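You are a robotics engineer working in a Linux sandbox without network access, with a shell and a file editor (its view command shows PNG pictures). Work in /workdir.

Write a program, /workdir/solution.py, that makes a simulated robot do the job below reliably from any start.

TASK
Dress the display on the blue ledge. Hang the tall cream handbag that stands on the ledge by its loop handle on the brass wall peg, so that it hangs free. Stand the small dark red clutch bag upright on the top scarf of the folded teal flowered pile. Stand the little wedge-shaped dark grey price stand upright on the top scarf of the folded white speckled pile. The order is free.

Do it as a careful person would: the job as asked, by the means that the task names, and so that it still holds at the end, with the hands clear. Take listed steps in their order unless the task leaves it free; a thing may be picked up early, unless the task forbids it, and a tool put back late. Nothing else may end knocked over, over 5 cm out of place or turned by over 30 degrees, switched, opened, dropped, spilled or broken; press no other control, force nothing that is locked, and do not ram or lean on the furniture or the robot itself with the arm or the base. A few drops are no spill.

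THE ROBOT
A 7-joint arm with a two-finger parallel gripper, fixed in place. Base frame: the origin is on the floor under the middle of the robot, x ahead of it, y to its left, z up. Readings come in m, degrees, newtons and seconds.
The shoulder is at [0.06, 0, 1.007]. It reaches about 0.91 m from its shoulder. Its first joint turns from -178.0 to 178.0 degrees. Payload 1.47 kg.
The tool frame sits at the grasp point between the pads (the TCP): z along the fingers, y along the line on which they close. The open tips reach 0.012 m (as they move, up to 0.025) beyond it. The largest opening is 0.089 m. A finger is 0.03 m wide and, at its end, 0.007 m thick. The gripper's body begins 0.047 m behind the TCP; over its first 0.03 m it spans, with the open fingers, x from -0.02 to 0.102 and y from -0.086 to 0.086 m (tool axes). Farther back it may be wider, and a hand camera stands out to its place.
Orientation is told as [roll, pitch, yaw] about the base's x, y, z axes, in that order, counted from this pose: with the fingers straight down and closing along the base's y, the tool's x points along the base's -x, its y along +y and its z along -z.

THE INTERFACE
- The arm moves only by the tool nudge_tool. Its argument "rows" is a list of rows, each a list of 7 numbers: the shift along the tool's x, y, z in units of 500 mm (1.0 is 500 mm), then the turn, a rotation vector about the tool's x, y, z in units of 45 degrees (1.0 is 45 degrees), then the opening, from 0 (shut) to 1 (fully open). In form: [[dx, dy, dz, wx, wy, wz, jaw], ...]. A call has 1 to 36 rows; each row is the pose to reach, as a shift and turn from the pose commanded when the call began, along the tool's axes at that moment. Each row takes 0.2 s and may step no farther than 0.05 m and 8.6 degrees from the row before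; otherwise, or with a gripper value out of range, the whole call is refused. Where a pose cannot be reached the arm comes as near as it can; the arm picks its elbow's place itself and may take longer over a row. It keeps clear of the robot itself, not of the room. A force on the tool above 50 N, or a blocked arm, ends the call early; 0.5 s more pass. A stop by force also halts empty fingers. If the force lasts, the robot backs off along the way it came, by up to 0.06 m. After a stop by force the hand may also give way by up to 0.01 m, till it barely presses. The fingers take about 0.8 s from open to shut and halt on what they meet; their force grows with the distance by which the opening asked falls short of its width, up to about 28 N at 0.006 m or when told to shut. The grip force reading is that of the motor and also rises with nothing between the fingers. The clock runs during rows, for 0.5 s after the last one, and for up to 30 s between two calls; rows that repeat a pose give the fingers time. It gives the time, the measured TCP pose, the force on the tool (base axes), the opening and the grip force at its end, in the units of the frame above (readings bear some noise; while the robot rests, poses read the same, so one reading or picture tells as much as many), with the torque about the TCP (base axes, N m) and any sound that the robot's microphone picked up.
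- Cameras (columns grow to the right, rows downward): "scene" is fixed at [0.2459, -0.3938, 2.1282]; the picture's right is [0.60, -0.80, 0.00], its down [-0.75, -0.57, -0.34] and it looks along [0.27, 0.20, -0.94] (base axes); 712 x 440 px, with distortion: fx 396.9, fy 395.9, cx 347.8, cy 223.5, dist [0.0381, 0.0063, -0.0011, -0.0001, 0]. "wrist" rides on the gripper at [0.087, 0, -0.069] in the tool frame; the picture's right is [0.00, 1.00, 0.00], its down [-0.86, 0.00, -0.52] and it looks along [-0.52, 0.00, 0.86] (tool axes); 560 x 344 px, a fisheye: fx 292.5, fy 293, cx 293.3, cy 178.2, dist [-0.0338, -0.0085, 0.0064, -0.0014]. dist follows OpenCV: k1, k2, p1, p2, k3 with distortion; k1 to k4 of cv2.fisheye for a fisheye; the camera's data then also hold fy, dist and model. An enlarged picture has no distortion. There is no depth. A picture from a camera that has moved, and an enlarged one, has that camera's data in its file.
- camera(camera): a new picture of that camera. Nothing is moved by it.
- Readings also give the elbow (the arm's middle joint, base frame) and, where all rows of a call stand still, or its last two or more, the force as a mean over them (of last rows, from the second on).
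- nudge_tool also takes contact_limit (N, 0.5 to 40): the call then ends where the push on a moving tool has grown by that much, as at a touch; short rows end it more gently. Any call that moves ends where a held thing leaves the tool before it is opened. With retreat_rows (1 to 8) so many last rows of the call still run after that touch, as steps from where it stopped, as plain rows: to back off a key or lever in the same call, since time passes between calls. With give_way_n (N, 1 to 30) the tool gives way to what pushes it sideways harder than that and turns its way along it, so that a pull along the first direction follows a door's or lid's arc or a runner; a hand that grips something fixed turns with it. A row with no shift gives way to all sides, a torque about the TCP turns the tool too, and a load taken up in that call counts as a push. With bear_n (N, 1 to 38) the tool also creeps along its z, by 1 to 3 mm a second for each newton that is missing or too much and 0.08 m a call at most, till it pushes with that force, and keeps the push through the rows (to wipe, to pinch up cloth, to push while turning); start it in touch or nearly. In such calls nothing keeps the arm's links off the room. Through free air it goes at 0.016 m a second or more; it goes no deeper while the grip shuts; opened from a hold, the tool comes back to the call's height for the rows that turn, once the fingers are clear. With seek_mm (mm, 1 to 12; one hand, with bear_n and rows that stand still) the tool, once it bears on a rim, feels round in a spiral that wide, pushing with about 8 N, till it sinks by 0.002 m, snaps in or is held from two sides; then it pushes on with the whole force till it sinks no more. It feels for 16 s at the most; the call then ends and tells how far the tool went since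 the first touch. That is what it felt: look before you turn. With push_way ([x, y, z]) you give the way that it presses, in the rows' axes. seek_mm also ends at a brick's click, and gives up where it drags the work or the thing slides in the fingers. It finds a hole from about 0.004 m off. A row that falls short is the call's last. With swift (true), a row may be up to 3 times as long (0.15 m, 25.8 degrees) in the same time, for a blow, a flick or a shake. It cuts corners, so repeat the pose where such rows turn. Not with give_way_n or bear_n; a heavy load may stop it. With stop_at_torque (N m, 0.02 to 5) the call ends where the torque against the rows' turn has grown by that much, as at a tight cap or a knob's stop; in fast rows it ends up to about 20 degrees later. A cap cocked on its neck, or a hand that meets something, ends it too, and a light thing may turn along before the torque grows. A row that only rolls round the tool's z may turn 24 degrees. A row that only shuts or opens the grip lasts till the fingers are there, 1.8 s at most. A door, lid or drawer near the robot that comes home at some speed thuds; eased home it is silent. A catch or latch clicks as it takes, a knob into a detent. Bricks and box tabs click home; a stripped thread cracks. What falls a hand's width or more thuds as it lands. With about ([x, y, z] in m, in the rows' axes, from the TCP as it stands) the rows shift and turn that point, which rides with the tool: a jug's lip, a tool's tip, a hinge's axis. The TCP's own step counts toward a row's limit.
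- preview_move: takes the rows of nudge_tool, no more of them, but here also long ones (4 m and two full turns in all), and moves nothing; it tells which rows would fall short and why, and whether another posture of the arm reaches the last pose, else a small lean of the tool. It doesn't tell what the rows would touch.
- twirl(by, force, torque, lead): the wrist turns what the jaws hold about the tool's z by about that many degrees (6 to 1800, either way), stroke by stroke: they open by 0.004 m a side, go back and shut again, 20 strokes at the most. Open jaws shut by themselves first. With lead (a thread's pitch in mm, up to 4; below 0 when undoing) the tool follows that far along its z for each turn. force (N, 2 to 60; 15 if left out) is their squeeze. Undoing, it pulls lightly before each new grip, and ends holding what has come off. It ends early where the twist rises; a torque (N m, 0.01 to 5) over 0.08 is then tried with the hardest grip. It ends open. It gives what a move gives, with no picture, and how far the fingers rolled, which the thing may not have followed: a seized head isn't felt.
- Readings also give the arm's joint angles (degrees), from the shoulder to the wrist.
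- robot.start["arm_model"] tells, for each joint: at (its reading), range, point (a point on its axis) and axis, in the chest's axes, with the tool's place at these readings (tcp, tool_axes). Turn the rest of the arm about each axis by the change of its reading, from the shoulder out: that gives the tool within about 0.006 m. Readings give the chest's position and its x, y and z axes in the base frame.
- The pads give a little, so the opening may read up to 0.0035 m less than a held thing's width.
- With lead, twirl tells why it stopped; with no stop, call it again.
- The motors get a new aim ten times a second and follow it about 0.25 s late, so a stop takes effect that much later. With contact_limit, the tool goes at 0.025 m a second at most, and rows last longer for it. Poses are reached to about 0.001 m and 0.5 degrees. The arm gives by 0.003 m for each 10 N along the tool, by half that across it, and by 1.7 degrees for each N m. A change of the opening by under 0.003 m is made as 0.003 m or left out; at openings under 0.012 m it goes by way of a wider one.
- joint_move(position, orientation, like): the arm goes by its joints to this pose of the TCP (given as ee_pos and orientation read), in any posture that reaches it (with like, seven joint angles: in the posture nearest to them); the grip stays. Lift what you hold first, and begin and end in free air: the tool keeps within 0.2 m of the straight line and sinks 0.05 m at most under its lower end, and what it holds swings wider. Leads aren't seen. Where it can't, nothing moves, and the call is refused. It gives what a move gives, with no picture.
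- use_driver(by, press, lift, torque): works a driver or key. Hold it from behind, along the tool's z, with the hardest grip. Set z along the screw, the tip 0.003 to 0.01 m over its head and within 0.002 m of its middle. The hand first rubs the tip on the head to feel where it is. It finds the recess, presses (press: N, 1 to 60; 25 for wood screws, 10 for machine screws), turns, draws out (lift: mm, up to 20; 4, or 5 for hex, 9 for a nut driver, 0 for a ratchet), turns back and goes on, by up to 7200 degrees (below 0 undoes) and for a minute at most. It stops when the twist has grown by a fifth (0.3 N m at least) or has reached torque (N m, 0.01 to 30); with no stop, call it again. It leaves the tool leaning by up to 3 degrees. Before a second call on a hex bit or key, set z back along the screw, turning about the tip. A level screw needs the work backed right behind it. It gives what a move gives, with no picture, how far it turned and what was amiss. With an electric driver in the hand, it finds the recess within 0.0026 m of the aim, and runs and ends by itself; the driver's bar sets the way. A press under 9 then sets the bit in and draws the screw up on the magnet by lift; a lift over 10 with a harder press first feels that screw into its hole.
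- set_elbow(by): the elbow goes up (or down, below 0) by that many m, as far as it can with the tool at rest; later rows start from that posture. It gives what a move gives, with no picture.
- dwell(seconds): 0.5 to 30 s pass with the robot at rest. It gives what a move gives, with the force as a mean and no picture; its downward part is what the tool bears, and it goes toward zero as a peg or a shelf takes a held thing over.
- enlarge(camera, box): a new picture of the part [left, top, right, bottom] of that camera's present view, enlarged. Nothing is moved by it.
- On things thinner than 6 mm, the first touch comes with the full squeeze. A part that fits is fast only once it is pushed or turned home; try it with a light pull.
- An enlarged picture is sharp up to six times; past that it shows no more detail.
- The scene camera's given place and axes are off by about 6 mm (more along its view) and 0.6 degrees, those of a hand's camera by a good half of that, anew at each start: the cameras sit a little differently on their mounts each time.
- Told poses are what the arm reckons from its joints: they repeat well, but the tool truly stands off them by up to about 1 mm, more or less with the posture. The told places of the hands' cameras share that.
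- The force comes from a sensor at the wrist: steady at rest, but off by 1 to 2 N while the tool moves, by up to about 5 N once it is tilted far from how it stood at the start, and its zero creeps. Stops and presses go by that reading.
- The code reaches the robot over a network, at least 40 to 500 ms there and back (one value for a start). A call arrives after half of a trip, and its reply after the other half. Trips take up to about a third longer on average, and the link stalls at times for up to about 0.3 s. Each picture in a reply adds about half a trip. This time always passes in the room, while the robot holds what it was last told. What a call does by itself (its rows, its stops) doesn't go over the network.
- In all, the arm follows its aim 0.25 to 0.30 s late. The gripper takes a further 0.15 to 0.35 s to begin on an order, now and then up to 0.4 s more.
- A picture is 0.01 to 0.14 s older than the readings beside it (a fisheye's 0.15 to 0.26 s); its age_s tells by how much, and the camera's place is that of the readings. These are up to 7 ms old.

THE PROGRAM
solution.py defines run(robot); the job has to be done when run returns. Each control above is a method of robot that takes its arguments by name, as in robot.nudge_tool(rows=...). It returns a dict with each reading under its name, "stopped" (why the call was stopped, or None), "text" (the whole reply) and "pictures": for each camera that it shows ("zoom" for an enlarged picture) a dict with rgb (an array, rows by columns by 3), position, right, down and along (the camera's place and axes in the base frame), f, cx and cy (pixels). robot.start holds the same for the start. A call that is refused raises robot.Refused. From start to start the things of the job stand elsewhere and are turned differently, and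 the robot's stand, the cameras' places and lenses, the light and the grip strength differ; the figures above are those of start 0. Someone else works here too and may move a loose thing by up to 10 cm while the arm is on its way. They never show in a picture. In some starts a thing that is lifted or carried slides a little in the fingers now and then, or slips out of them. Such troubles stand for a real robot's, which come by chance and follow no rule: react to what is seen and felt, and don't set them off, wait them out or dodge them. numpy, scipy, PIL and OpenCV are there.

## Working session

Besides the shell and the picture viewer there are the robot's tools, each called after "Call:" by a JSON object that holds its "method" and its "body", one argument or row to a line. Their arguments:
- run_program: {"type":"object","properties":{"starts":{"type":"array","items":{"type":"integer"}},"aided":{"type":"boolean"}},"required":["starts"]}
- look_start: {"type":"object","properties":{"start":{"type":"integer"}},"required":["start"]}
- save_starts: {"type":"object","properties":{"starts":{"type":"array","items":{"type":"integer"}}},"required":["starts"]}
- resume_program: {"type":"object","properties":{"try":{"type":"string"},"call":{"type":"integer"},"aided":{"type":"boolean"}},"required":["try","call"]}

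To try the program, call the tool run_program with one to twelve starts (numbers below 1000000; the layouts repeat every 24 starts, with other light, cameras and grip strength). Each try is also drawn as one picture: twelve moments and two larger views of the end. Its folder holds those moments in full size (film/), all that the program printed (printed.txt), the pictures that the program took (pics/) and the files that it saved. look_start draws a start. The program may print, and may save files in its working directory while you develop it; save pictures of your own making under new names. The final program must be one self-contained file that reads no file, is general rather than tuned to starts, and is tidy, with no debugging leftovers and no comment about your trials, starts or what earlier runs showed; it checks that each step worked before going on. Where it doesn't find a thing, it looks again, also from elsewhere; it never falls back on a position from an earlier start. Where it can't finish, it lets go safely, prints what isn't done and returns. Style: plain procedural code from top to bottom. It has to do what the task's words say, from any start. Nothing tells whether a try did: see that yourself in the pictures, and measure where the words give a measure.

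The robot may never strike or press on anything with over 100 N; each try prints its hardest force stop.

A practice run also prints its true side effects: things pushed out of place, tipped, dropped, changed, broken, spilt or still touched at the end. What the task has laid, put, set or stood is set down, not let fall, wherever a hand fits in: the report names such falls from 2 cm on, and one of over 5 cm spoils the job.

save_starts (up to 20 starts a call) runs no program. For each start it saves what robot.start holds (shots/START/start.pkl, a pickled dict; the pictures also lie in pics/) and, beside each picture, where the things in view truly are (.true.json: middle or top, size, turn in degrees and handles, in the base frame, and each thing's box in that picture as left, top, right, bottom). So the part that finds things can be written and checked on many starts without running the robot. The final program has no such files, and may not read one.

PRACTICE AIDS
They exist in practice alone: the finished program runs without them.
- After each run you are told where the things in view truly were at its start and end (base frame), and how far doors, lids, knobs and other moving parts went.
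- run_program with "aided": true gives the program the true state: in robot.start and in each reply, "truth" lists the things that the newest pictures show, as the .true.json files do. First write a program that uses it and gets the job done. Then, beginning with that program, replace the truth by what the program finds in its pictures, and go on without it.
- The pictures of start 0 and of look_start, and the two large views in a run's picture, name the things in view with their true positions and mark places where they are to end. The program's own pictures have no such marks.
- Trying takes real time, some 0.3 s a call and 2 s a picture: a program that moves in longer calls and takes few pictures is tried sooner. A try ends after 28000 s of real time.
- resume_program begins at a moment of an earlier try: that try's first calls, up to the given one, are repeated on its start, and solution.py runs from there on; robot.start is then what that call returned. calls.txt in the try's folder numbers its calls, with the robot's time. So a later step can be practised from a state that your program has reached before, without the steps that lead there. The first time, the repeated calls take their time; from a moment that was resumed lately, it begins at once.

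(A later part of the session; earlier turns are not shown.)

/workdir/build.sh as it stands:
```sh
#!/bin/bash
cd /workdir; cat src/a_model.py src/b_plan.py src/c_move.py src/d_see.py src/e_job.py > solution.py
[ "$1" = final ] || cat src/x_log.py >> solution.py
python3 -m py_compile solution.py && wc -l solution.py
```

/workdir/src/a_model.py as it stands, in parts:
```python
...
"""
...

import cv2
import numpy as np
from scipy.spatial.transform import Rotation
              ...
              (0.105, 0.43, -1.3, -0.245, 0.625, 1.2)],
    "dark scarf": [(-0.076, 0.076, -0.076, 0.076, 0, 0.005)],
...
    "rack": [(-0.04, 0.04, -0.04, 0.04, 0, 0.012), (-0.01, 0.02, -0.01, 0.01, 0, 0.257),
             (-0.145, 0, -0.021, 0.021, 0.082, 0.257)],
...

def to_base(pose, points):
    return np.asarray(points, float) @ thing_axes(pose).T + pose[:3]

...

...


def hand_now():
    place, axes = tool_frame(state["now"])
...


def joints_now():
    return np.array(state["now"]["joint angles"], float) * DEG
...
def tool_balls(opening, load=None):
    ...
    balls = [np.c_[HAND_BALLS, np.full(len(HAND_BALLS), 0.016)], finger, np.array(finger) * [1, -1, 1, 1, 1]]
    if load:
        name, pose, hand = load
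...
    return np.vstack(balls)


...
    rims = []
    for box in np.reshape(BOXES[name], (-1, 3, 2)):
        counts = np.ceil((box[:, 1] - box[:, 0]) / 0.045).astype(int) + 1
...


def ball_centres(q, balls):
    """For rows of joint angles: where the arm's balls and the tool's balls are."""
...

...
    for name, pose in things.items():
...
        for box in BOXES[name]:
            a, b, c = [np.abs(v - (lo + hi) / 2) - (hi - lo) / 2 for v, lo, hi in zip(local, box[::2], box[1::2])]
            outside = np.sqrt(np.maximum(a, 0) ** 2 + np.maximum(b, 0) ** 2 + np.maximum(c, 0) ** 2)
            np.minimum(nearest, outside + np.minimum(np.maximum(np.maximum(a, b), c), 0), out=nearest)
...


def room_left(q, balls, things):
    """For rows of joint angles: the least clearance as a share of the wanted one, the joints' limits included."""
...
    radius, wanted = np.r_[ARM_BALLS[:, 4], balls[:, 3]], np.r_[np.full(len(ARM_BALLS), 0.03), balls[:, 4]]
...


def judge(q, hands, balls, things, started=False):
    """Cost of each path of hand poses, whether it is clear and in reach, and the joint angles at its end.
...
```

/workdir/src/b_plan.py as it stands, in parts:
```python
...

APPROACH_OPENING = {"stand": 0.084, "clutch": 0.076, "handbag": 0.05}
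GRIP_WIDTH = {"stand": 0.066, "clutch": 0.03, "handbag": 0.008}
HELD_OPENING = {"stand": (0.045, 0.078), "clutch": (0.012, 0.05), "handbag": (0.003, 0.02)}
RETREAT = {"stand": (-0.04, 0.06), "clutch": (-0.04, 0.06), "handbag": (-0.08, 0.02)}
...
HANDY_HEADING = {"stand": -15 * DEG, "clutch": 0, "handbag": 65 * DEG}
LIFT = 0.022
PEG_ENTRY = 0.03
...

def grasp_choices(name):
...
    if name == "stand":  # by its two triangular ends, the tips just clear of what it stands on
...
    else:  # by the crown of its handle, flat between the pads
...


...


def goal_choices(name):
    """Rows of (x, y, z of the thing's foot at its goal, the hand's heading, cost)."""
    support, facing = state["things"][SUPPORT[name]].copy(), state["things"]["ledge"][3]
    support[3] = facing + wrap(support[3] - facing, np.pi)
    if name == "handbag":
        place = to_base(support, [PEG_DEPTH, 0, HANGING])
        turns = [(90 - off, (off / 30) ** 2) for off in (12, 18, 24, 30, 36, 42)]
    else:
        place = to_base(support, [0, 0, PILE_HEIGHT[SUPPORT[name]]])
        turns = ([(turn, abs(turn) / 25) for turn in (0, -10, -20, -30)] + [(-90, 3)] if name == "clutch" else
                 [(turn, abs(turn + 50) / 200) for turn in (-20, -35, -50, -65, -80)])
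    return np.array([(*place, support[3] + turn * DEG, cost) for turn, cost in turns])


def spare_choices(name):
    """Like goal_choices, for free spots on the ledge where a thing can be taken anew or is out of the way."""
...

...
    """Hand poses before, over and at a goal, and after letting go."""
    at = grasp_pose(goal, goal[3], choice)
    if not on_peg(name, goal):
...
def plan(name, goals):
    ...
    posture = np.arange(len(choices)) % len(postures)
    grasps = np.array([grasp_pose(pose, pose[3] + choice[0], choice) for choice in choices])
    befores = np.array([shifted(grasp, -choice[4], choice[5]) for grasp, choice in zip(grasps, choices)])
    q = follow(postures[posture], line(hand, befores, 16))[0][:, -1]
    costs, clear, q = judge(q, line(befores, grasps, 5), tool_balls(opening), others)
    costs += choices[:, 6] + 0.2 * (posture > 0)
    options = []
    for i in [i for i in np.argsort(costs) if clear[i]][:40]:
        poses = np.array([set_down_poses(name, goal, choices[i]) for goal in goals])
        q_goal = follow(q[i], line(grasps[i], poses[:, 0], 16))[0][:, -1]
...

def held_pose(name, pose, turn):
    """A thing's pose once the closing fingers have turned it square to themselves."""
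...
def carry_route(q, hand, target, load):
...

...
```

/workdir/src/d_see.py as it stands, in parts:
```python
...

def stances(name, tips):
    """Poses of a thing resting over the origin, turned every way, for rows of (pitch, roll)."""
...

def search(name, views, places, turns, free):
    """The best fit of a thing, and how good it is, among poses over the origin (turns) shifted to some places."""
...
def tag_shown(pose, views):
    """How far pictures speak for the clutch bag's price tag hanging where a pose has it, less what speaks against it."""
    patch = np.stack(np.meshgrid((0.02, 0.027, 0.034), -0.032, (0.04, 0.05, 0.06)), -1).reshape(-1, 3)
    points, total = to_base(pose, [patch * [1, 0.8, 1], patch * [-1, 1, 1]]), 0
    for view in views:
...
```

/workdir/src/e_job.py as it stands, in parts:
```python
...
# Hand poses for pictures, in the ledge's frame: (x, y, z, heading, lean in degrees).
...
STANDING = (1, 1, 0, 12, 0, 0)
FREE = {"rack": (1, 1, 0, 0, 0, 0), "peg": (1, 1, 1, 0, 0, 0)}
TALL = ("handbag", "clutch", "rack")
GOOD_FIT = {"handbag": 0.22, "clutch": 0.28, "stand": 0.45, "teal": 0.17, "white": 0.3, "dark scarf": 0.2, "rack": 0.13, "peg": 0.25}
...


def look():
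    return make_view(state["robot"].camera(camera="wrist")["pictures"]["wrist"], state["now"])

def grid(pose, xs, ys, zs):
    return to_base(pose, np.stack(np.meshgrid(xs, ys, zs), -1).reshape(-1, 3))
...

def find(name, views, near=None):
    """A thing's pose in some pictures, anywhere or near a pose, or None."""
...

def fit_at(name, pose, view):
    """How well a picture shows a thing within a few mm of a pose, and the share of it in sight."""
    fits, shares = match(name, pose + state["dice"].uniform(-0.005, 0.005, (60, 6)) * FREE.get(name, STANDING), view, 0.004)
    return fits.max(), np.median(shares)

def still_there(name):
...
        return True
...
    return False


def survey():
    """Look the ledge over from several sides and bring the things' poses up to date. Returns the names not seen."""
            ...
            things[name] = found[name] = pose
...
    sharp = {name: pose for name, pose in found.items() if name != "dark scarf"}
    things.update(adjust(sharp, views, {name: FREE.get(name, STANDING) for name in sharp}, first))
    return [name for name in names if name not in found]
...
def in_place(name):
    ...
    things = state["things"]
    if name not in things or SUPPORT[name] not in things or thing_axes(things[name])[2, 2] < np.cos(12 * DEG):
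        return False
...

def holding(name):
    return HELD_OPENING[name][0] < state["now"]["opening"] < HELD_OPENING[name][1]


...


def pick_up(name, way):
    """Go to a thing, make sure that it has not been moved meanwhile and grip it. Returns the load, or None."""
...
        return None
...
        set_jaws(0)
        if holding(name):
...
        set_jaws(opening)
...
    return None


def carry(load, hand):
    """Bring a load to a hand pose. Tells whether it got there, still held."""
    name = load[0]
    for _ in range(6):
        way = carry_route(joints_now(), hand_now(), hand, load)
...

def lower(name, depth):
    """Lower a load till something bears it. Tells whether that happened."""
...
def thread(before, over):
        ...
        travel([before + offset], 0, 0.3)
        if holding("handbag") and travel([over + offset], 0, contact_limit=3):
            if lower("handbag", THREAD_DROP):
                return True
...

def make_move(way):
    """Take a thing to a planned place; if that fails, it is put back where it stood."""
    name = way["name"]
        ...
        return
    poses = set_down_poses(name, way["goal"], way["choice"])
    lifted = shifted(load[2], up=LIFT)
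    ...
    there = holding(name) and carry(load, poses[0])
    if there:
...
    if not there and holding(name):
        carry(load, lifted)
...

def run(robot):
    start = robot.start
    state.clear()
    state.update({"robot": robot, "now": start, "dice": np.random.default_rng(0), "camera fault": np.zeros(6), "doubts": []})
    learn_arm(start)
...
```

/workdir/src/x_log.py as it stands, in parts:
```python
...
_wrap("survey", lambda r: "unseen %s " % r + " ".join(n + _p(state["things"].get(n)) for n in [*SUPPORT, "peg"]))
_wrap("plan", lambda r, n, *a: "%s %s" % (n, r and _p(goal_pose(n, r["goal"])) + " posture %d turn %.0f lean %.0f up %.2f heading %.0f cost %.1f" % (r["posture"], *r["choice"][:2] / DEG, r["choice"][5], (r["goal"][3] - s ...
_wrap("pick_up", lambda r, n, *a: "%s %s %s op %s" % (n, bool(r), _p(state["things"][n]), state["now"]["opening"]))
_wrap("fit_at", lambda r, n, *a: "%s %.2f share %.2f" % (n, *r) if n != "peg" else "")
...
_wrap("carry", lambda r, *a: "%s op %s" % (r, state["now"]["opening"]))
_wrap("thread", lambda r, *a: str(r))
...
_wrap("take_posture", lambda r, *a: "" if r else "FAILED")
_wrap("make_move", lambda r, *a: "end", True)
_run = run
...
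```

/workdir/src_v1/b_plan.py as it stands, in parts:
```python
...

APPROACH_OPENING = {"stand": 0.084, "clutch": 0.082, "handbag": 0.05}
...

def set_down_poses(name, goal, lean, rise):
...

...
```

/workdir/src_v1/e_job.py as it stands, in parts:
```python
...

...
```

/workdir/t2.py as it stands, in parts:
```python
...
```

View /workdir/v/a.png

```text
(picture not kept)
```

```bash
cd /workdir && cp -r src src_v1 && python3 - <<'EOF'
p='src/a_model.py'; s=open(p).read()
old=s[s.index("def hand_now():"):s.index("def joints_now():")]
s=s.replace(old,'''def hand_poses(places, axes, near):
    """Hand poses from places and tool axes, their headings within half a turn of near."""
    angles = Rotation.from_matrix(np.reshape(axes * [1, -1, -1], (-1, 3, 3))).as_euler("ZXY").reshape(np.shape(places))
    return np.concatenate([places, near + wrap(angles[..., :1] - near), -angles[..., 2:], angles[..., 1:2]], -1)


def hand_now():
    place, axes = tool_frame(state["now"])
    return hand_poses(place, axes, np.arctan2(place[1], place[0]) - joints_now()[6])  # whole turns of the last joint count


''')
old=s[s.index("    if load:\n        name, pose, hand = load"):s.index("def ball_centres")]
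s=s.replace(old,'''    if load:
        name, pose, hand = load
        rim = (to_base(pose, rim_points(name)) - hand[:3]) @ hand_axes(hand)
        balls.append(np.c_[rim, np.tile((0, 0.02), (len(rim), 1))])
    return np.vstack(balls)


def rim_points(name):
    """Points along the edges of a thing's boxes."""
    rims = []
    for box in np.reshape(BOXES[name], (-1, 3, 2)):
        counts = np.ceil((box[:, 1] - box[:, 0]) / 0.045).astype(int) + 1
        points = np.stack(np.meshgrid(*[np.linspace(*side, n) for side, n in zip(box, counts)]), -1).reshape(-1, 3)
        rims.append(points[((points == box[:, 0]) | (points == box[:, 1])).sum(1) >= 2])
    return np.vstack(rims)


''')
old=s[s.index("def room_left"):s.index("def judge")]
s=s.replace(old,'''def distances(points, things):
    """How far points lie from the nearest thing; below zero inside it."""
    flat = np.ascontiguousarray(points.reshape(-1, 3).T, np.float32)
    nearest = np.ones(flat.shape[1], np.float32)
    for name, pose in things.items():
        local = np.float32(thing_axes(pose).T) @ (flat - np.float32(pose[:3, None]))
        for box in BOXES[name]:
            a, b, c = [np.abs(v - (lo + hi) / 2) - (hi - lo) / 2 for v, lo, hi in zip(local, box[::2], box[1::2])]
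            outside = np.sqrt(np.maximum(a, 0) ** 2 + np.maximum(b, 0) ** 2 + np.maximum(c, 0) ** 2)
            np.minimum(nearest, outside + np.minimum(np.maximum(np.maximum(a, b), c), 0), out=nearest)
    return nearest.reshape(points.shape[:-1])


def room_left(q, balls, things):
    """For rows of joint angles: the least clearance as a share of the wanted one, the joints' limits included."""
    limits = state["arm"]["limits"]
    radius, wanted = np.r_[ARM_BALLS[:, 4], balls[:, 3]], np.r_[np.full(len(ARM_BALLS), 0.03), balls[:, 4]]
    slack = np.minimum(q - limits[:, 0], limits[:, 1] - q).min(1) / (22 * DEG)
    return np.minimum(((distances(ball_centres(q, balls), things) - radius) / wanted).min(1), slack)


''')
s=s.replace('''    "dark scarf": [(-0.076, 0.076, -0.076, 0.076, 0, 0.005)],
''','''    "dark scarf": [(-0.076, 0.076, -0.076, 0.076, 0, 0.005)],
    "loose folds": [(-0.076, 0.076, -0.076, 0.076, 0, 0.035)],
''')
open(p,'w').write(s)

p='src/b_plan.py'; s=open(p).read()
s=s.replace('"clutch": 0.082, "handbag": 0.05}','"clutch": 0.076, "handbag": 0.05}').replace('"clutch": 0.05, "handbag": 0.008}','"clutch": 0.03, "handbag": 0.008}').replace('"clutch": (0.012, 0.075)','"clutch": (0.012, 0.05)')
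old=s[s.index("def grasp_pose"):s.index("def goal_choices")]
s=s.replace(old,'''def grasp_choices(name):
    """Rows of (turn off the thing's x, lean, the TCP's place ahead and up, the way in from back and above, cost)."""
    reach, rows = tip_reach(GRIP_WIDTH[name]), []
    if name == "stand":  # by its two triangular ends, the tips just clear of what it stands on
        for side, off, lean, rise, way in product((-90, 90), (0, -9, 9, -17, 17), (8, 20, 30, 40, 50, 60), (0, 0.006),
                                                  ((0.06, 0.02), (0.01, 0.07))):
            sin, cos = np.sin(lean * DEG), np.cos(lean * DEG)
            rows.append((side + off, lean, (0.01 - reach) * sin, 0.0045 + rise + 0.015 * sin + reach * cos, *way,
                         abs(off) / 15 + abs(lean - 30) / 100 + 80 * rise))
    elif name == "clutch":  # high on its flanks, beside the price tag that hangs toward its -x
        for side, off, lean, way in product((0, 180), (0, -12, 12), (0, 7, 14, 21, 28, 36), ((0.05, 0.035), (0, 0.07))):
            ahead = -0.011 - reach * np.sin(lean * DEG) if side else 0.011
            rows.append((side + off, lean, ahead, 0.094, *way, abs(off) / 10 + abs(lean - 10) / 40))
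    else:  # by the crown of its handle, flat between the pads
        for side, off, lean, way in product((0, 180), (0, -15, 15, -28, 28), (65, 75, 85, 95),
                                            ((0.08, 0.015), (0.05, 0.045), (0.02, 0.06))):
            rows.append((side + off, lean, -0.006 * np.sin(lean * DEG), HANDLE_TOP - 0.004 + 0.006 * np.cos(lean * DEG), *way,
                         abs(off) / 20 + abs(lean - 85) / 100 + 2 * way[1]))
    return np.array(rows) * [DEG, DEG, 1, 1, 1, 1, 1]


def grasp_pose(foot, heading, choice):
    """The hand pose that holds a thing standing at some place."""
    _, lean, ahead, up, *_ = choice
    heading = state["things"]["ledge"][3] + wrap(heading - state["things"]["ledge"][3])
    return np.array([foot[0] + ahead * np.cos(heading), foot[1] + ahead * np.sin(heading), foot[2] + up, heading, lean, 0])


''')
s=s.replace("def set_down_poses(name, goal, lean, rise):","def set_down_poses(name, goal, choice):").replace("grasp_pose(name, goal_pose(name, goal), -SQUARE[name], lean, rise)","grasp_pose(goal, goal[3], choice)")
s=s.replace("grasp_pose(name, pose, *choice[:3]) for choice","grasp_pose(pose, pose[3] + choice[0], choice) for choice").replace("shifted(grasp, -choice[3], choice[4])","shifted(grasp, -choice[4], choice[5])").replace("costs += choices[:, 5]","costs += choices[:, 6]")
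s=s.replace("*choices[i, 1:3])","choices[i])")
s=s.replace('''    return route(q, hand, target, tool_balls(GRIP_WIDTH[load[0]], load), without(state["things"], load[0]), load)''','''    """A route for a load. It keeps well above the dark scarf, which the least touch would drag along."""
    things = without(state["things"], load[0])
    if "dark scarf" in things:
        things["loose folds"] = things["dark scarf"]
    return route(q, hand, target, tool_balls(GRIP_WIDTH[load[0]], load), things, load)''')
open(p,'w').write(s)

p='src/a_model.py'; s=open(p).read()
s=s.replace('"""\nimport cv2','"""\nfrom itertools import product\n\nimport cv2'); open(p,'w').write(s)

p='src/d_see.py'; s=open(p).read()
s=s.replace("(0.02, 0.027, 0.034), -0.027, (0.038, 0.048, 0.058)","(0.02, 0.027, 0.034), -0.032, (0.04, 0.05, 0.06)").replace("to_base(pose, [patch, patch * [-1, 1, 1]])","to_base(pose, [patch * [1, 0.8, 1], patch * [-1, 1, 1]])")
open(p,'w').write(s)

p='src/e_job.py'; s=open(p).read()
old=s[s.index("SURVEY = "):s.index("STANDING =")]
s=s.replace(old,'''SURVEY = [(0.0, -0.44, 0.4, -30, 42), (0.0, -0.38, 0.4, 42, 50), (-0.02, -0.22, 0.42, 30, 85), (0.03, -0.2, 0.42, -5, 48),
          (0.03, 0.0, 0.5, 10, 68), (-0.04, -0.06, 0.46, 15, 46)]
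''')
old=s[s.index("def grip("):s.index("def carry(")]
s=s.replace(old,'''def approach(name, path, opening):
    """Run along a path to a thing, with a look at it from the last place that has it in view. Tells whether all is well."""
    pose, axes = state["things"][name], hand_axes(path)
    sight = to_base(pose, [0, 0, 0.7 * BOXES[name][-1][5]]) - path[:, :3] - axes @ CAMERA_PLACE
    last = max(np.flatnonzero((unit(sight) * (axes @ CAMERA_ALONG)).sum(1) > np.cos(24 * DEG)), default=len(path) - 1)
    return travel(path[:last + 1], opening) and still_there(name) and travel(path[last:], opening)


def pick_up(name, way):
    """Go to a thing, make sure that it has not been moved meanwhile and grip it. Returns the load, or None."""
    pose, opening, choice = state["things"][name], APPROACH_OPENING[name], way["choice"]
    grasp = grasp_pose(pose, pose[3] + choice[0], choice)
    if not approach(name, way["path"], opening):
        return None
    if travel([grasp], opening, contact_limit=5) and (name == "handbag" or still_there(name)):
        set_jaws(0)
        if holding(name):
            return name, held_pose(name, pose, choice[0]), grasp
        set_jaws(opening)
    travel(way["path"][-1:], opening, 0.4)
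    return None


''')
old=s[s.index("def still_there"):s.index("def survey")]
s=s.replace(old,'''def still_there(name):
    """Whether a thing stands where it was found, by a new picture. A doubt that a survey has since laid is not raised again."""
    pose = state["things"][name]
    fit, share = fit_at(name, pose, look())
    if fit > 1.1 * GOOD_FIT[name] or share < 0.25 or any(np.abs(doubt - pose[:3]).max() < 0.01 for doubt in state["doubts"]):
        return True
    state["doubts"].append(pose[:3])
    return False


''')
s=s.replace('"doubted": {}','"doubts": []')
s=s.replace('*way["choice"][1:3])','way["choice"])')
s=s.replace('''    if there:
        look()
        there = thread(*poses[:2]) if on_peg(name, way["goal"]) else lower(name, LIFT + 0.05)''','''    if there:
        there = still_there("peg") and thread(*poses[:2]) if on_peg(name, way["goal"]) else lower(name, LIFT + 0.05)''')
s=s.replace('''    sharp = {name''','''    if "clutch" in found:
        found["clutch"] = max((found["clutch"], found["clutch"] + [0, 0, 0, np.pi, 0, 0]),
                              key=lambda pose: tag_shown(pose, past(views, "clutch")))
    sharp = {name''')
s=s.replace('''def look():''','''CAMERA_PLACE = np.array([0.087, 0, -0.069])
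CAMERA_ALONG = np.array([-0.52, 0, 0.86])


def look():''').replace('''"peg": 0.25}


CAMERA''','''"peg": 0.25}
CAMERA''')
open(p,'w').write(s)
p='src/x_log.py'; s=open(p).read()
s=s.replace('r["choice"][4],','r["choice"][5],'); s=s.replace('''_wrap("carry",''','''_wrap("tag_shown", lambda r, p, *a: "%s %.2f" % (_p(p), r))
_wrap("carry",''')
open(p,'w').write(s)
s=open('exp.py').read().replace('"doubted": {}','"doubts": []'); open('exp.py','w').write(s)
EOF
./build.sh; export OMP_NUM_THREADS=1; sed -i 's/^S=.*/S=SURVEY/' t2.py; python3 t2.py; (python3 tplan.py $(seq 0 11) > v/p1.txt & python3 tplan.py $(seq 12 23) > v/p2.txt; wait); cat v/p1.txt v/p2.txt | cut -c1-170
```

```text
1185 solution.py
[1.875 0.109 0.764 0.951 1.164 1.2  ]
[2.507 1.523 1.001 1.296 1.336 1.34 ]
[0 2 0 0 0 0]
0 ok  5s st p0 -90/20 c0.2 | cl p2 0/21 c2.2 | ha p2 180/95 c1.3
1 ok  6s st p0 -90/30 c0.1 | cl p0 12/36 c5.3 | ha p2 0/75 c2.0
2 ok  3s st p0 -90/20 c0.2 | cl p2 180/7 c0.8 | ha p1 152/95 c3.1
3 ok  4s st p0 90/30 c0.1 | cl p0 0/36 c2.0 | ha p1 0/85 c1.6
4 ok  5s st p0 90/30 c0.1 | cl p0 12/36 c4.1 | ha p1 180/85 c1.9
5 ok  3s st p0 -90/30 c0.1 | cl p0 180/14 c0.2 | ha p2 0/95 c1.2
6 ok  3s st p0 -90/30 c0.1 | cl p0 180/7 c0.4 | ha p2 0/75 c3.1
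7 ok  3s st p0 90/30 c0.1 | cl p0 0/14 c2.0 | ha p2 165/95 c2.0
8 ok  3s st p0 -90/30 c0.1 | cl p0 0/14 c2.1 | ha p2 -15/75 c3.0
9 ok  4s st p0 -90/40 c0.6 | cl p0 0/21 c2.0 | ha p2 180/95 c1.2
10 ok  5s st p0 -90/30 c0.1 | cl p0 0/28 c2.9 | ha p2 180/95 c1.3
11 ok  3s st p0 -90/30 c0.3 | cl p0 0/21 c2.1 | ha p2 0/95 c1.5
12 ok  3s st p0 90/20 c0.2 | cl p0 180/14 c0.2 | ha p2 180/95 c1.1
13 ok  3s st p0 -90/30 c0.1 | cl p0 0/21 c2.0 | ha p2 180/85 c1.3
14 ok  3s st p0 90/30 c0.1 | cl p0 0/14 c2.1 | ha p2 0/95 c1.3
15 ok  3s st p0 -90/30 c0.1 | cl p0 0/36 c2.0 | ha p2 180/95 c1.8
16 ok  7s st p0 90/30 c0.1 | ha p2 0/75 c3.9 | cl p0 0/21 c2.1
17 ok  3s st p1 90/40 c0.4 | cl p0 180/14 c0.2 | ha p2 165/95 c2.0
18 ok  3s st p0 -90/20 c0.4 | cl p0 0/21 c2.0 | ha p2 0/85 c1.4
19 ok  3s st p0 107/30 c1.5 | cl p0 0/21 c2.0 | ha p2 180/75 c2.8
20 ok  3s st p0 90/30 c1.0 | cl p0 0/36 c2.4 | ha p2 0/95 c1.9
21 ok  3s st p0 -90/30 c0.1 | cl p0 180/14 c0.2 | ha p1 180/95 c1.2
22 ok  5s st p0 -90/20 c0.8 | cl p0 0/28 c2.4 | ha p2 180/95 c1.1
23 ok  4s st p0 90/20 c0.3 | cl p0 0/14 c2.1 | ha p1 15/85 c2.1
```

```bash
cd /workdir && export OMP_NUM_THREADS=1; sed -i 's/^S=.*/S=[(0.0,-0.38,0.4,42,50),(0.03,-0.38,0.42,38,46),(0.03,-0.36,0.42,35,45),(0.0,-0.38,0.43,32,46),(0.04,-0.37,0.44,40,42)]/' t2.py; python3 t2.py; cat > t3.py <<'EOF'
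from tplan import *
for s in (3,1):
    setup(s); state['home']=home_pose(); name='clutch'; state['things']['stand']=goal_pose('stand',goal_choices('stand')[0])
    w=plan(name,goal_choices(name)); c=w['choice']; print(s,c,w['cost'],P(goal_pose(name,w['goal'])))
    h,Q=home_pose(); th=without(state['things'],name)
    for goal in goal_choices(name)[:2]:
        p=set_down_poses(name,goal,c); q=follow(Q[0],line(h,p[0],20))[0][0,-1]
        print(' goal',*why(q,np.concatenate([line(p[k],p[k+1],4)[0] for k in range(3)]),tool_balls(0.06),th))
    g=grasp_pose(state['things'][name],state['things'][name][3]+c[0],c); b=shifted(g,-c[4],c[5]); q=follow(Q[0],line(h,b,20))[0][0,-1]
    print(' pick',*why(q,line(b,g,5)[0],tool_balls(0.076),th))
EOF
python3 t3.py
```

```text
[-0.012 -1.041  0.351  0.602 -0.916]
[1.515 1.182 1.629 1.745 0.175]
[ 2  3  0  0 12]
3 [0.    0.367 0.011 0.094 0.    0.07  0.275] 2.2461868254783814 (0.091 -0.507 0.040|4 0 0)
 goal ['rack2 0.42@5 ball16'] miss 0.0018 [-33, 27, -28, 67, 31, 80, -64]
 goal ['rack2 0.27@5 ball16'] miss 0.0016 [-32, 23, -26, 72, 26, 74, -53]
 pick [] miss 0.0004 [-18, 5, 8, 119, 0, 35, -2]
1 [0.209 0.628 0.011 0.094 0.    0.07  1.85 ] 5.273873575554781 (0.091 -0.507 0.040|4 0 0)
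 goal [] miss 0.0019 [-16, 10, -39, 96, 42, 62, -74]
 goal ['rack2 0.30@5 ball16'] miss 0.0021 [-16, 5, -35, 102, 35, 52, -61]
 pick [] miss 0.0011 [4, -20, 3, 153, 22, 12, -27]
```

```bash
cd /workdir && python3 - <<'EOF'
p='src/b_plan.py'; s=open(p).read()
old=s[s.index("def goal_choices"):s.index("def spare_choices")]
s=s.replace(old,'''def goal_choices(name):
    """Rows of (x, y, z of the thing's foot at its goal, the hand's heading, cost)."""
    support, facing = state["things"][SUPPORT[name]].copy(), state["things"]["ledge"][3]
    support[3] = facing + wrap(support[3] - facing, np.pi)
    if name == "handbag":
        rows = [(PEG_DEPTH, 0, HANGING, 90 - off, (off / 30) ** 2) for off in (12, 18, 24, 30, 36, 42)]
    elif name == "clutch":
        rows = [(off, off, PILE_HEIGHT["teal"], turn, abs(turn) / 25 - 60 * off) for off in (0, -0.009) for turn in (0, -10, -25, -90)]
    else:
        rows = [(0, 0, PILE_HEIGHT["white"], turn, abs(turn + 50) / 200) for turn in (-20, -35, -50, -65, -80)]
    return np.array([(*to_base(support, row[:3]), support[3] + row[3] * DEG, row[4]) for row in rows])


''')
s=s.replace('''def held_pose(''','''def raising_grips(name):
    """Grips on a thing that has fallen toward its -y, in its own frame.

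    Rows of (the point gripped, heading, lean at first, tilt, lean at last, opening, cost)."""
    rows = []
    for leg, flip, first in product((-1, 0, 1), (1, -1), range(45, 136, 15)):  # one leg of the handle or both; they work as a hinge
        for last in (50, 70, 90) if leg else (-70, -45, -20, 20, 45, 70):
            rows.append((0.027 * leg, 0, 0.309, -90 * flip, first * flip, 11 * leg * flip, last * flip, 0.044 if leg else FULL_OPENING,
                         abs(first - 90) / 60 + abs(last - first) / 90))
    return np.array(rows) * [1, 1, 1, DEG, DEG, DEG, DEG, 1, 1]


def raising_path(name, grip, ends):
    """Poses of a fallen thing and of the hand as it is raised about the edge of its base and slid to ends (x, y, yaw shifts)."""
    pose, edge = state["things"][name], np.array([0, -BASE_EDGE[name], 0])
    share = np.linspace(0, 1, 13)
    poses = pose * np.c_[np.ones((13, 4)), 1 - share, 1 - share] + ends[:, None] * np.clip(1.5 * share - 0.3, 0, 1)[:, None]
    poses[..., :3] += thing_axes(pose) @ edge - thing_axes(poses) @ edge
    poses[..., 2] += 0.012 * np.clip(5 * share - 4, 0, 1)
    own = np.tile(grip[:6], (13, 1))
    own[:, 4] += (grip[6] - grip[4]) * np.minimum(share / 0.6, 1)
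    places = (thing_axes(poses) @ shifted(own, -0.012)[:, :3, None])[..., 0] + poses[..., :3]
    hands = hand_poses(places, thing_axes(poses) @ hand_axes(own), state["things"]["ledge"][3])
    hands[..., 3:] = np.unwrap(hands[..., 3:], axis=1)
    return poses, hands


def plan_raising(name):
    """The best way to set a fallen thing upright, from the home pose, or None."""
    things, (hand, postures) = state["things"], state["home"]
    others, options = without(things, name), []
    for grip in raising_grips(name):
        grasp = raising_path(name, grip, np.zeros((1, 6)))[1][0, 0]
        before = shifted(grasp, -0.06)
        q = follow(postures, np.repeat(line(hand, before, 12), len(postures), 0))[0][:, -1]
        cost, clear, q = judge(q, np.repeat(line(before, grasp, 4), len(postures), 0), tool_balls(grip[7]), others)
        options += [(cost[k] + grip[8] + 0.2 * (k > 0), k, grip, q[k]) for k in np.flatnonzero(clear)]
    ways = []
    for cost, posture, grip, q in sorted(options, key=lambda option: option[0])[:40]:
        ends = state["dice"].standard_normal((60, 6)) * [0.1, 0.1, 0, 0.6, 0, 0] * np.linspace(0, 1, 60)[:, None]
        poses, hands = raising_path(name, grip, ends)
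        leaving = line(hands[:, -1], shifted(hands[:, -1], -0.06), 3)
        costs, clear, _ = judge(q, np.concatenate([hands, leaving], 1), tool_balls(grip[7]), others, True)
        points = rim_points(name) @ thing_axes(poses).swapaxes(2, 3) + poses[..., None, :3]
        gaps = distances(points, dict(others, ledge=things["ledge"] - [0, 0, 0.1, 0, 0, 0])).min(2)
        inside = to_local(things["ledge"], points[:, -1])[..., 0].min(1)
        clear &= (gaps.min(1) > np.minimum(0.008, gaps[:, 0] - 0.004)) & (inside > 0.01)
        costs += cost + 20 * np.maximum(0.05 - gaps[:, -1], 0) + np.linalg.norm(ends * [6, 6, 0, 1, 0, 0], axis=1)
        ways += [(costs[k], posture, grip, poses[k, -1], hands[k]) for k in np.flatnonzero(clear)]
    ways.sort(key=lambda way: way[0])
    fallback = None
    for cost, posture, grip, pose, hands in ways[:1] + ways[3:200:20]:
        there = route(postures[posture], hand, shifted(hands[0], -0.06), tool_balls(grip[7]), things)
        if there:
            way = {"name": name, "posture": posture, "path": there[0], "opening": grip[7], "hands": hands, "cost": cost,
                   "goal": np.r_[pose[:2], LEDGE_HEIGHT, pose[3] - SQUARE[name]]}
            if frees(way, [name], all):
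                return way
            fallback = fallback or way
    return fallback


def held_pose(''')
s=s.replace('LIFT = 0.022','BASE_EDGE = {"stand": 0.03, "clutch": 0.031, "handbag": 0.034}\nLIFT = 0.022')
open(p,'w').write(s)
p='src/e_job.py'; s=open(p).read()
s=s.replace("(0.0, -0.38, 0.4, 42, 50)","(0.0, -0.38, 0.43, 32, 48)")
open(p,'w').write(s)
EOF
cat > traise.py <<'EOF'
from tplan import *
def fallen(s):
    setup(s); state['home']=home_pose(); T=state['things']; L=T['ledge']
    for n in ('stand','clutch'): T[n]=goal_pose(n,goal_choices(n)[0])
    rng=np.random.default_rng(s); p0=T['handbag'].copy(); p1=np.r_[to_base(L,[0.24,0,0]),L[3]+66*DEG,0,0]
    p1[3]=p0[3]+wrap(p1[3]-p0[3],np.pi)
    for _ in range(1000):
        u=min(1,rng.uniform(0,1.6)); p=p0+(p1-p0)*u+rng.standard_normal(6)*[0.03,0.03,0,0.3,0,0]; p[3]+=np.pi*rng.integers(2)
        e=to_base(p,[0,-0.034,0]); best=None
        for roll in range(0,92,1):
            q=p.copy(); q[5]=roll*DEG; q[:3]=e-thing_axes(q)@[0,-0.034,0]+[0,0,0.004*(roll/91)]
            pts=to_base(q,np.concatenate([np.concatenate(x) for x in PARTS['handbag']]))
            if distances(pts+[0,0,0.012],without(T,'handbag')).min()<0: break
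            best=q
        if best is not None and best[5]>18*DEG and to_local(L,to_base(best,[0,0,0.13]))[0]>0.02: T['handbag']=best; return
if __name__=='__main__':
  for s in map(int,sys.argv[1:]):
    fallen(s%24 if 0 else s%24); 
    t0=time.time(); w=plan_raising('handbag'); p=state['things']['handbag']
    print(s,P(p),'crown',to_local(state['things']['ledge'],to_base(p,[0,0,0.355])).round(2),'FAIL' if not w else 'p%d op %.3f c%.1f %s -> %s bag %s %s'%(w['posture'],w['opening'],w['cost'],P(w['hands'][0])[-12:],P(w['hands'][-1])[-12:],P(goal_pose('handbag',w['goal'])),frees(w,['handbag'],all)),'%.0fs'%(time.time()-t0),flush=True)
EOF
export OMP_NUM_THREADS=1; (python3 traise.py $(seq 0 11) > v/p1.txt 2>&1 & python3 traise.py $(seq 12 23) > v/p2.txt 2>&1; wait); cat v/p1.txt v/p2.txt | cut -c1-190
```

```text
0 (0.241 0.016 0.022|57 0 36) crown [ 0.42 -0.1   0.31] p0 op 0.044 c1.2 3|153 -83 9) -> |150 -90 11) bag (0.215 0.023 0.000|60 0 0) True 4s
1 (0.252 0.020 0.018|71 0 30) crown [ 0.42 -0.04  0.33] p0 op 0.089 c1.8 9|161 -75 0) -> 6|165 -70 0) bag (0.228 0.026 0.000|75 0 0) True 4s
2 (0.142 0.037 0.023|146 0 39) crown [0.27 0.22 0.3 ] p0 op 0.044 c0.2 71|63 50 -9) -> 3|56 90 -11) bag (0.138 0.031 0.000|146 0 0) True 3s
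3 (0.044 0.062 0.038|53 0 91) crown [ 0.33 -0.15  0.03] p0 op 0.044 c1.7 45|-26 -1 0) -> |-43 70 -11) bag (0.115 0.028 0.000|47 0 0) True 4s
4 (0.243 0.040 0.029|38 0 52) crown [ 0.41 -0.18  0.25] p2 op 0.044 c1.9 4|-44 67 -7) -> |-42 90 -11) bag (0.143 -0.010 0.000|48 0 0) True 4s
5 (0.207 -0.008 0.022|86 0 37) crown [ 0.42 -0.02  0.31] p0 op 0.044 c1.2 |169 -67 -9) -> 175 -90 -11) bag (0.203 -0.005 0.000|85 0 0) True 4s
6 (0.274 -0.064 0.015|80 0 25) crown [ 0.42 -0.09  0.34] p0 op 0.044 c0.7 1|-6 65 -10) -> |-17 70 -11) bag (0.257 -0.085 0.000|73 0 0) True 4s
7 (0.220 0.010 0.038|-122 0 91) crown [-0.08  0.2   0.03] p0 op 0.044 c2.4 4|-43 -14 0) -> -66 -90 -11) bag (0.146 -0.022 0.000|-156 0 0) True 5s
8 (0.129 -0.018 0.038|-1 0 91) crown [ 0.12 -0.37  0.03] p1 op 0.044 c2.3 .045|78 1 0) -> 119 -50 -11) bag (0.183 -0.085 0.000|29 0 0) True 4s
9 (0.252 -0.050 0.018|86 0 29) crown [ 0.42 -0.06  0.33] p0 op 0.044 c0.8 94|1 61 -10) -> 22|4 90 -11) bag (0.270 -0.079 0.000|94 0 0) True 4s
10 (0.188 -0.007 0.038|-118 0 91) crown [-0.12  0.16  0.03] p1 op 0.044 c2.9 45|163 -1 0) -> |104 50 -11) bag (0.123 -0.031 0.000|-166 0 0) True 5s
11 (0.208 0.121 0.012|-119 0 19) crown [0.11 0.18 0.35] FAIL 1s
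12 (0.211 0.092 0.022|96 0 37) crown [0.42 0.11 0.31] p2 op 0.044 c0.9 276|-1 52 9) -> 330|5 50 11) bag (0.203 0.082 0.000|95 0 0) True 5s
13 (0.159 0.028 0.027|89 0 48) crown [0.42 0.02 0.26] p0 op 0.044 c1.4 |170 -56 -7) -> 177 -90 -11) bag (0.154 0.031 0.000|87 0 0) True 4s
14 (0.218 -0.051 0.024|60 0 41) crown [ 0.42 -0.17  0.29] p2 op 0.044 c0.8 5|-23 48 -8) -> |-30 70 -11) bag (0.211 -0.047 0.000|60 0 0) True 4s
15 (0.230 -0.033 0.038|-107 0 91) crown [-0.11  0.07  0.03] FAIL 2s
16 (0.248 0.028 0.018|92 0 29) crown [0.42 0.03 0.33] p0 op 0.044 c1.0 177 -76 -10) -> 170 -90 -11) bag (0.218 0.068 0.000|80 0 0) True 4s
17 (0.243 -0.006 0.029|-147 0 51) crown [0.09 0.22 0.25] p0 op 0.044 c1.9 |-65 -68 -7) -> -86 -90 -11) bag (0.132 0.014 0.000|-176 0 0) True 4s
18 (0.244 0.004 0.038|-97 0 91) crown [-0.11  0.05  0.03] FAIL 2s
19 (0.217 0.029 0.036|-127 0 72) crown [-0.05  0.23  0.15] p0 op 0.044 c2.0 |-47 -33 -3) -> -81 -90 -11) bag (0.146 -0.006 0.000|-171 0 0) True 4s
20 (0.169 0.076 0.038|-100 0 91) crown [-0.18  0.14  0.03] FAIL 2s
21 (0.288 -0.055 0.015|65 0 24) crown [ 0.42 -0.12  0.34] p1 op 0.044 c1.1 |160 -81 10) -> |157 -90 11) bag (0.291 -0.077 0.000|67 0 0) True 5s
22 (0.167 0.041 0.026|94 0 46) crown [0.42 0.06 0.27] p0 op 0.044 c1.3 |176 -58 -8) -> 178 -90 -11) bag (0.163 0.042 0.000|92 0 0) True 4s
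23 (0.251 -0.003 0.018|73 0 30) crown [ 0.42 -0.05  0.33] p0 op 0.044 c1.2 |169 -75 10) -> |152 -90 11) bag (0.223 0.038 0.000|62 0 0) True 4s
```

```bash
cd /workdir && python3 - <<'EOF'
p='src/e_job.py'; s=open(p).read()
old=s[s.index("def find("):s.index("def fit_at")]
s=s.replace(old,'''def find(name, views):
    """A thing's pose in some pictures, upright or fallen toward its -y, or None."""
    things, places = state["things"], resting_places(name)
    if name not in TALL:
        views = past(views, name)
    groups = [places]
    if name == "stand" and "dark scarf" in things:  # they are of one colour: look everywhere else first
        inside = (np.abs(to_local(things["dark scarf"], places)[:, :2]) < 0.075).all(1)
        groups = [places[~inside], places[inside]]
    turns = things["ledge"][None] * [0, 0, 0, 1, 0, 0] if name in FREE else stances(name, 0)
    for places in groups:
        pose, fit = search(name, views, places, turns, FREE.get(name, STANDING))
        for roll in FALLEN_ROLLS.get(name, ()) if fit < 2 * GOOD_FIT[name] else ():
            other, other_fit = search(name, views, places, stances(name, roll), FALLEN)
            if other_fit > fit + 0.05 and not upright(other):
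                pose, fit = other, other_fit
        if fit > GOOD_FIT[name] and (name != "peg" or sum(fit_at(name, pose, view)[0] > 0.15 for view in views) > 1):
            return pose
    return None


''')
s=s.replace('STANDING = (1, 1, 0, 12, 0, 0)\n','STANDING = (1, 1, 0, 12, 0, 0)\nFALLEN = (1, 1, 0.7, 5, 1, 4)\nFALLEN_ROLLS = {"handbag": (20, 35, 55, 90), "clutch": (98,)}\n')
s=s.replace('''{name: FREE.get(name, STANDING) for name in sharp}, first))''','''{name: play(name, pose) for name, pose in sharp.items()}, first))''')
s=s.replace('''(60, 6)) * FREE.get(name, STANDING), view''','''(60, 6)) * play(name, pose), view''')
s=s.replace('''def grid(pose''','''def play(name, pose):
    """Which parameters of a thing's pose are free, and by how much."""
    return FREE.get(name, STANDING if upright(pose) else FALLEN)


def grid(pose''')
s=s.replace('''thing_axes(things[name])[2, 2] < np.cos(12 * DEG)''','''not upright(things[name])''')
s=s.replace('''    if "clutch" in found:
''','''    if "clutch" in found and upright(found["clutch"]):
''')
s=s.replace('''def holding(name):
    return HELD_OPENING[name][0] < state["now"]["opening"] < HELD_OPENING[name][1]''','''def holding():
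    return state["now"]["opening"] > 0.003''')
s=s.replace('''        set_jaws(0)
        if holding(name):
            return name, held_pose''','''        if HELD_OPENING[name][0] < set_jaws(0)["opening"] < HELD_OPENING[name][1]:
            return name, held_pose''')
s=s.replace('holding(name)','holding()').replace('holding("handbag")','holding()')
s=s.replace('def lower(name, depth)','def lower(depth)').replace('lower("handbag", THREAD_DROP)','lower(THREAD_DROP)').replace('lower(name, ','lower(')
s=s.replace('''    name = load[0]
    for _ in range(6):''','''    for _ in range(6):''')
s=s.replace('''def run(robot):''','''def set_upright(way):
    """Grip a fallen thing, raise it about the edge of its base and let go."""
    name, hands, opening = way["name"], way["hands"], way["opening"]
    if not approach(name, way["path"], opening):
        return
    if travel(hands[:1], opening, contact_limit=5):
        set_jaws(0)
        if holding():
            travel(hands[1:], 0, 0.35)
            lower(0.03)
            state["things"][name] = goal_pose(name, way["goal"])
        set_jaws(opening)
    travel([shifted(hand_now(), -0.06)], opening, 0.4)


def run(robot):''')
s=s.replace('''            make_move(way)
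''','''            (set_upright if "hands" in way else make_move)(way)
''')
open(p,'w').write(s)
p='src/d_see.py'; s=open(p).read()
old=s[s.index("def stances"):s.index("def search")]
s=s.replace(old,'''def stances(name, roll):
    """Poses of a thing resting over the origin, rolled by some degrees and turned every way."""
    corners, poses = np.concatenate(PARTS[name][0]), []
    for yaw in np.arange(0, 360 if roll else 180, 15):
        pose = DEG * np.array([0, 0, 0, yaw, 0, roll])
        points = to_base(pose, corners)
        poses.append(pose - [*points[:, :2].mean(0), points[:, 2].min(), 0, 0, 0])
    return np.array(poses)


''')
open(p,'w').write(s)
p='src/a_model.py'; s=open(p).read()
s=s.replace('''def to_base(''','''def upright(pose):
    return thing_axes(pose)[2, 2] > np.cos(12 * DEG)


def to_base(''')
open(p,'w').write(s)
p='src/x_log.py'; s=open(p).read()
s=s.replace('''_wrap("make_move",''','''_wrap("plan_raising", lambda r, n: "%s %s" % (n, r and "posture %d op %.3f %s -> %s thing %s cost %.1f" % (r["posture"], r["opening"], _p(r["hands"][0]), _p(r["hands"][-1]), _p(goal_pose(n, r["goal"])), r["cost"])))
_wrap("set_upright", lambda r, *a: "end", True)
_wrap("make_move",''')
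open(p,'w').write(s)
EOF
cat > ex/raise1.py <<'EOF'
def experiment():
    home,postures=state["home"]
    for k in range(2):
        survey(); go(home,FULL_OPENING)
        if upright(state["things"]["handbag"]): break
        way=plan_raising("handbag")
        if way and take_posture(home,postures[way["posture"]]):
            set_upright(way); go(home,state["now"]["opening"]); take_posture(home,postures[0])
EOF
python3 exp.py 016_start80 ex/raise1.py; tail -3 runs/016_start80/calls.txt
```

```text
128 285.0 s nudge_tool
129 285.1 s camera
130 294.3 s nudge_tool
```

Call:
{"method": "resume_program", "body": {
  "try": "runs/016_start80",
  "call": 130,
  "aided": true
}}

```text
start 80: the program ran to its end; ended at 434 s after 41 calls; force stops 0; side effects: none; picture: runs/019_start80/film.png
truly, at the start (base frame, m): handbag middle [0.468, 0.17, 1.048], turned 9.0 degrees; brass scarf peg top [0.71, 0.05, 1.28], turned 0.0 degrees; price stand middle [0.614, -0.201, 0.886], turned 64.0 degrees; folded scarf middle [0.48, -0.605, 0.885], turned -2.0 degrees; clutch bag middle [0.489, -0.081, 0.92], turned 4.0 degrees; folded scarf middle [0.461, -0.46, 0.905], turned 4.0 degrees; tote bag middle [0.58, -0.35, 1.664], turned -49.0 degrees
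truly, at the end (base frame, m): handbag middle [0.489, 0.045, 1.048], turned 37.0 degrees; brass scarf peg top [0.71, 0.05, 1.28], turned 0.0 degrees; price stand middle [0.481, -0.608, 0.906], turned 38.0 degrees; folded scarf middle [0.48, -0.605, 0.885], turned -2.0 degrees; clutch bag middle [0.468, -0.457, 0.96], turned 1.0 degrees; folded scarf middle [0.461, -0.46, 0.905], turned 4.0 degrees; silk scarf middle [0.548, -0.389, 1.039], its own corners [[0.495, -0.408, 0.956], [0.595, -0.406, 0.954], [0.601, -0.37, 0.958], [0.501, -0.372, 0.957]], 14% lying open; tote bag middle [0.58, -0.35, 1.664], turned -49.0 degrees
```

```bash
cd /workdir && cut -c1-190 $(ls -d runs/*_start80 | tail -1)/log.txt | grep -v -E "search (clutch|stand)|tag_"
```

```text
 296.9       TRUE handbag [0.304, -0.083, 0.036] 40 91
 296.9       TRUE stand [0.109, -0.654, 0.036] 38 0
 296.9       TRUE clutch [0.095, -0.503, 0.09] 1 0
 314.7 search handbag (0.208 -0.054 0.000|134 0 0) 0.12 
 314.7 search handbag (0.212 -0.045 -0.001|-44 1 16) 0.18 
 314.7 search handbag (0.370 -0.048 0.002|-69 -1 40) 0.19 
 314.7 search handbag (0.333 -0.010 0.030|-60 1 48) 0.19 
 314.7 search handbag (0.187 0.053 0.048|40 -1 92) 0.69 
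 314.7 survey unseen [] stand(0.110 -0.654 0.020|41 0 0) clutch(0.094 -0.502 0.040|2 0 0) handbag(0.185 0.051 0.051|41 -3 93) peg(0.256 0.005 0.412|0 0 0) [19s]
 337.0 plan handbag (0.321 0.005 0.076|72 0 0) posture 1 turn 15 lean 85 up 0.01 heading 72 cost 1.8 
 337.0 plan_raising handbag posture 0 op 0.044 (0.362 -0.197 0.046|142 -28 -3) -> (0.091 0.001 0.338|137 -90 11) thing (0.118 0.013 0.000|47 0 0) cost 2.6 [4s]
 347.3     nudge (0.161 -0.185 0.269|58 1 -2) F [-0.6, -1.0, 0.7] op 0.0437 
 352.5     nudge (0.338 -0.182 0.098|142 -28 -3) F [-0.5, -0.3, 0.2] op 0.0437 
 352.5 fit_at handbag 0.45 share 0.45 
 353.5     nudge (0.337 -0.182 0.099|142 -28 -4) F [-0.5, -0.6, 0.2] op 0.0437 
 356.5     nudge (0.361 -0.197 0.046|141 -28 -3) F [-0.6, -1.3, 1.8] op 0.0437 
 358.1     nudge (0.361 -0.196 0.046|141 -28 -3) F [0.0, 0.5, 2.3] op 0.0082 
 358.1       TRUE handbag [0.295, -0.088, 0.036] 44 91
 364.3     nudge (0.248 -0.118 0.284|142 -52 7) F [-0.3, -1.3, -1.7] op 0.0082 
 364.3       TRUE handbag [0.208, -0.056, 0.171] 32 45
 370.3     nudge (0.090 0.002 0.335|138 -90 11) F [-0.5, -0.9, -2.5] op 0.0082 
 370.3       TRUE handbag [0.11, 0.0, 0.202] 26 7
 372.0     nudge (0.091 0.002 0.321|138 -91 11) F [-0.5, -1.2, -1.6] op 0.0082 stopped in row 3: the force on the tool changed by as much a
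 372.0       TRUE handbag [0.112, 0.0, 0.187] 26 7
 372.0 lower True 
 373.6     nudge (0.091 0.002 0.321|138 -91 11) F [-0.3, -1.3, 0.3] op 0.0445 
 373.6       TRUE handbag [0.113, 0.0, 0.178] 37 0
 375.4     nudge (0.045 0.042 0.320|138 -91 11) F [-0.4, -0.8, 0.6] op 0.0445 
 375.4 set_upright end 
 410.2 search handbag (0.113 -0.001 0.000|37 0 0) 0.42 
 410.2 search handbag (0.091 0.056 0.008|30 -2 16) 0.13 
 410.2 search handbag (0.023 0.006 0.002|119 -1 36) 0.10 
 410.2 search handbag (0.017 -0.002 0.027|121 -0 50) 0.10 
 410.2 search handbag (0.002 -0.010 0.030|123 1 84) 0.13 
 410.2 survey unseen [] stand(0.110 -0.652 0.020|41 0 0) clutch(0.094 -0.502 0.040|2 0 0) handbag(0.113 -0.000 0.000|37 0 0) peg(0.256 0.005 0.412|0 0 0) [20s]
```

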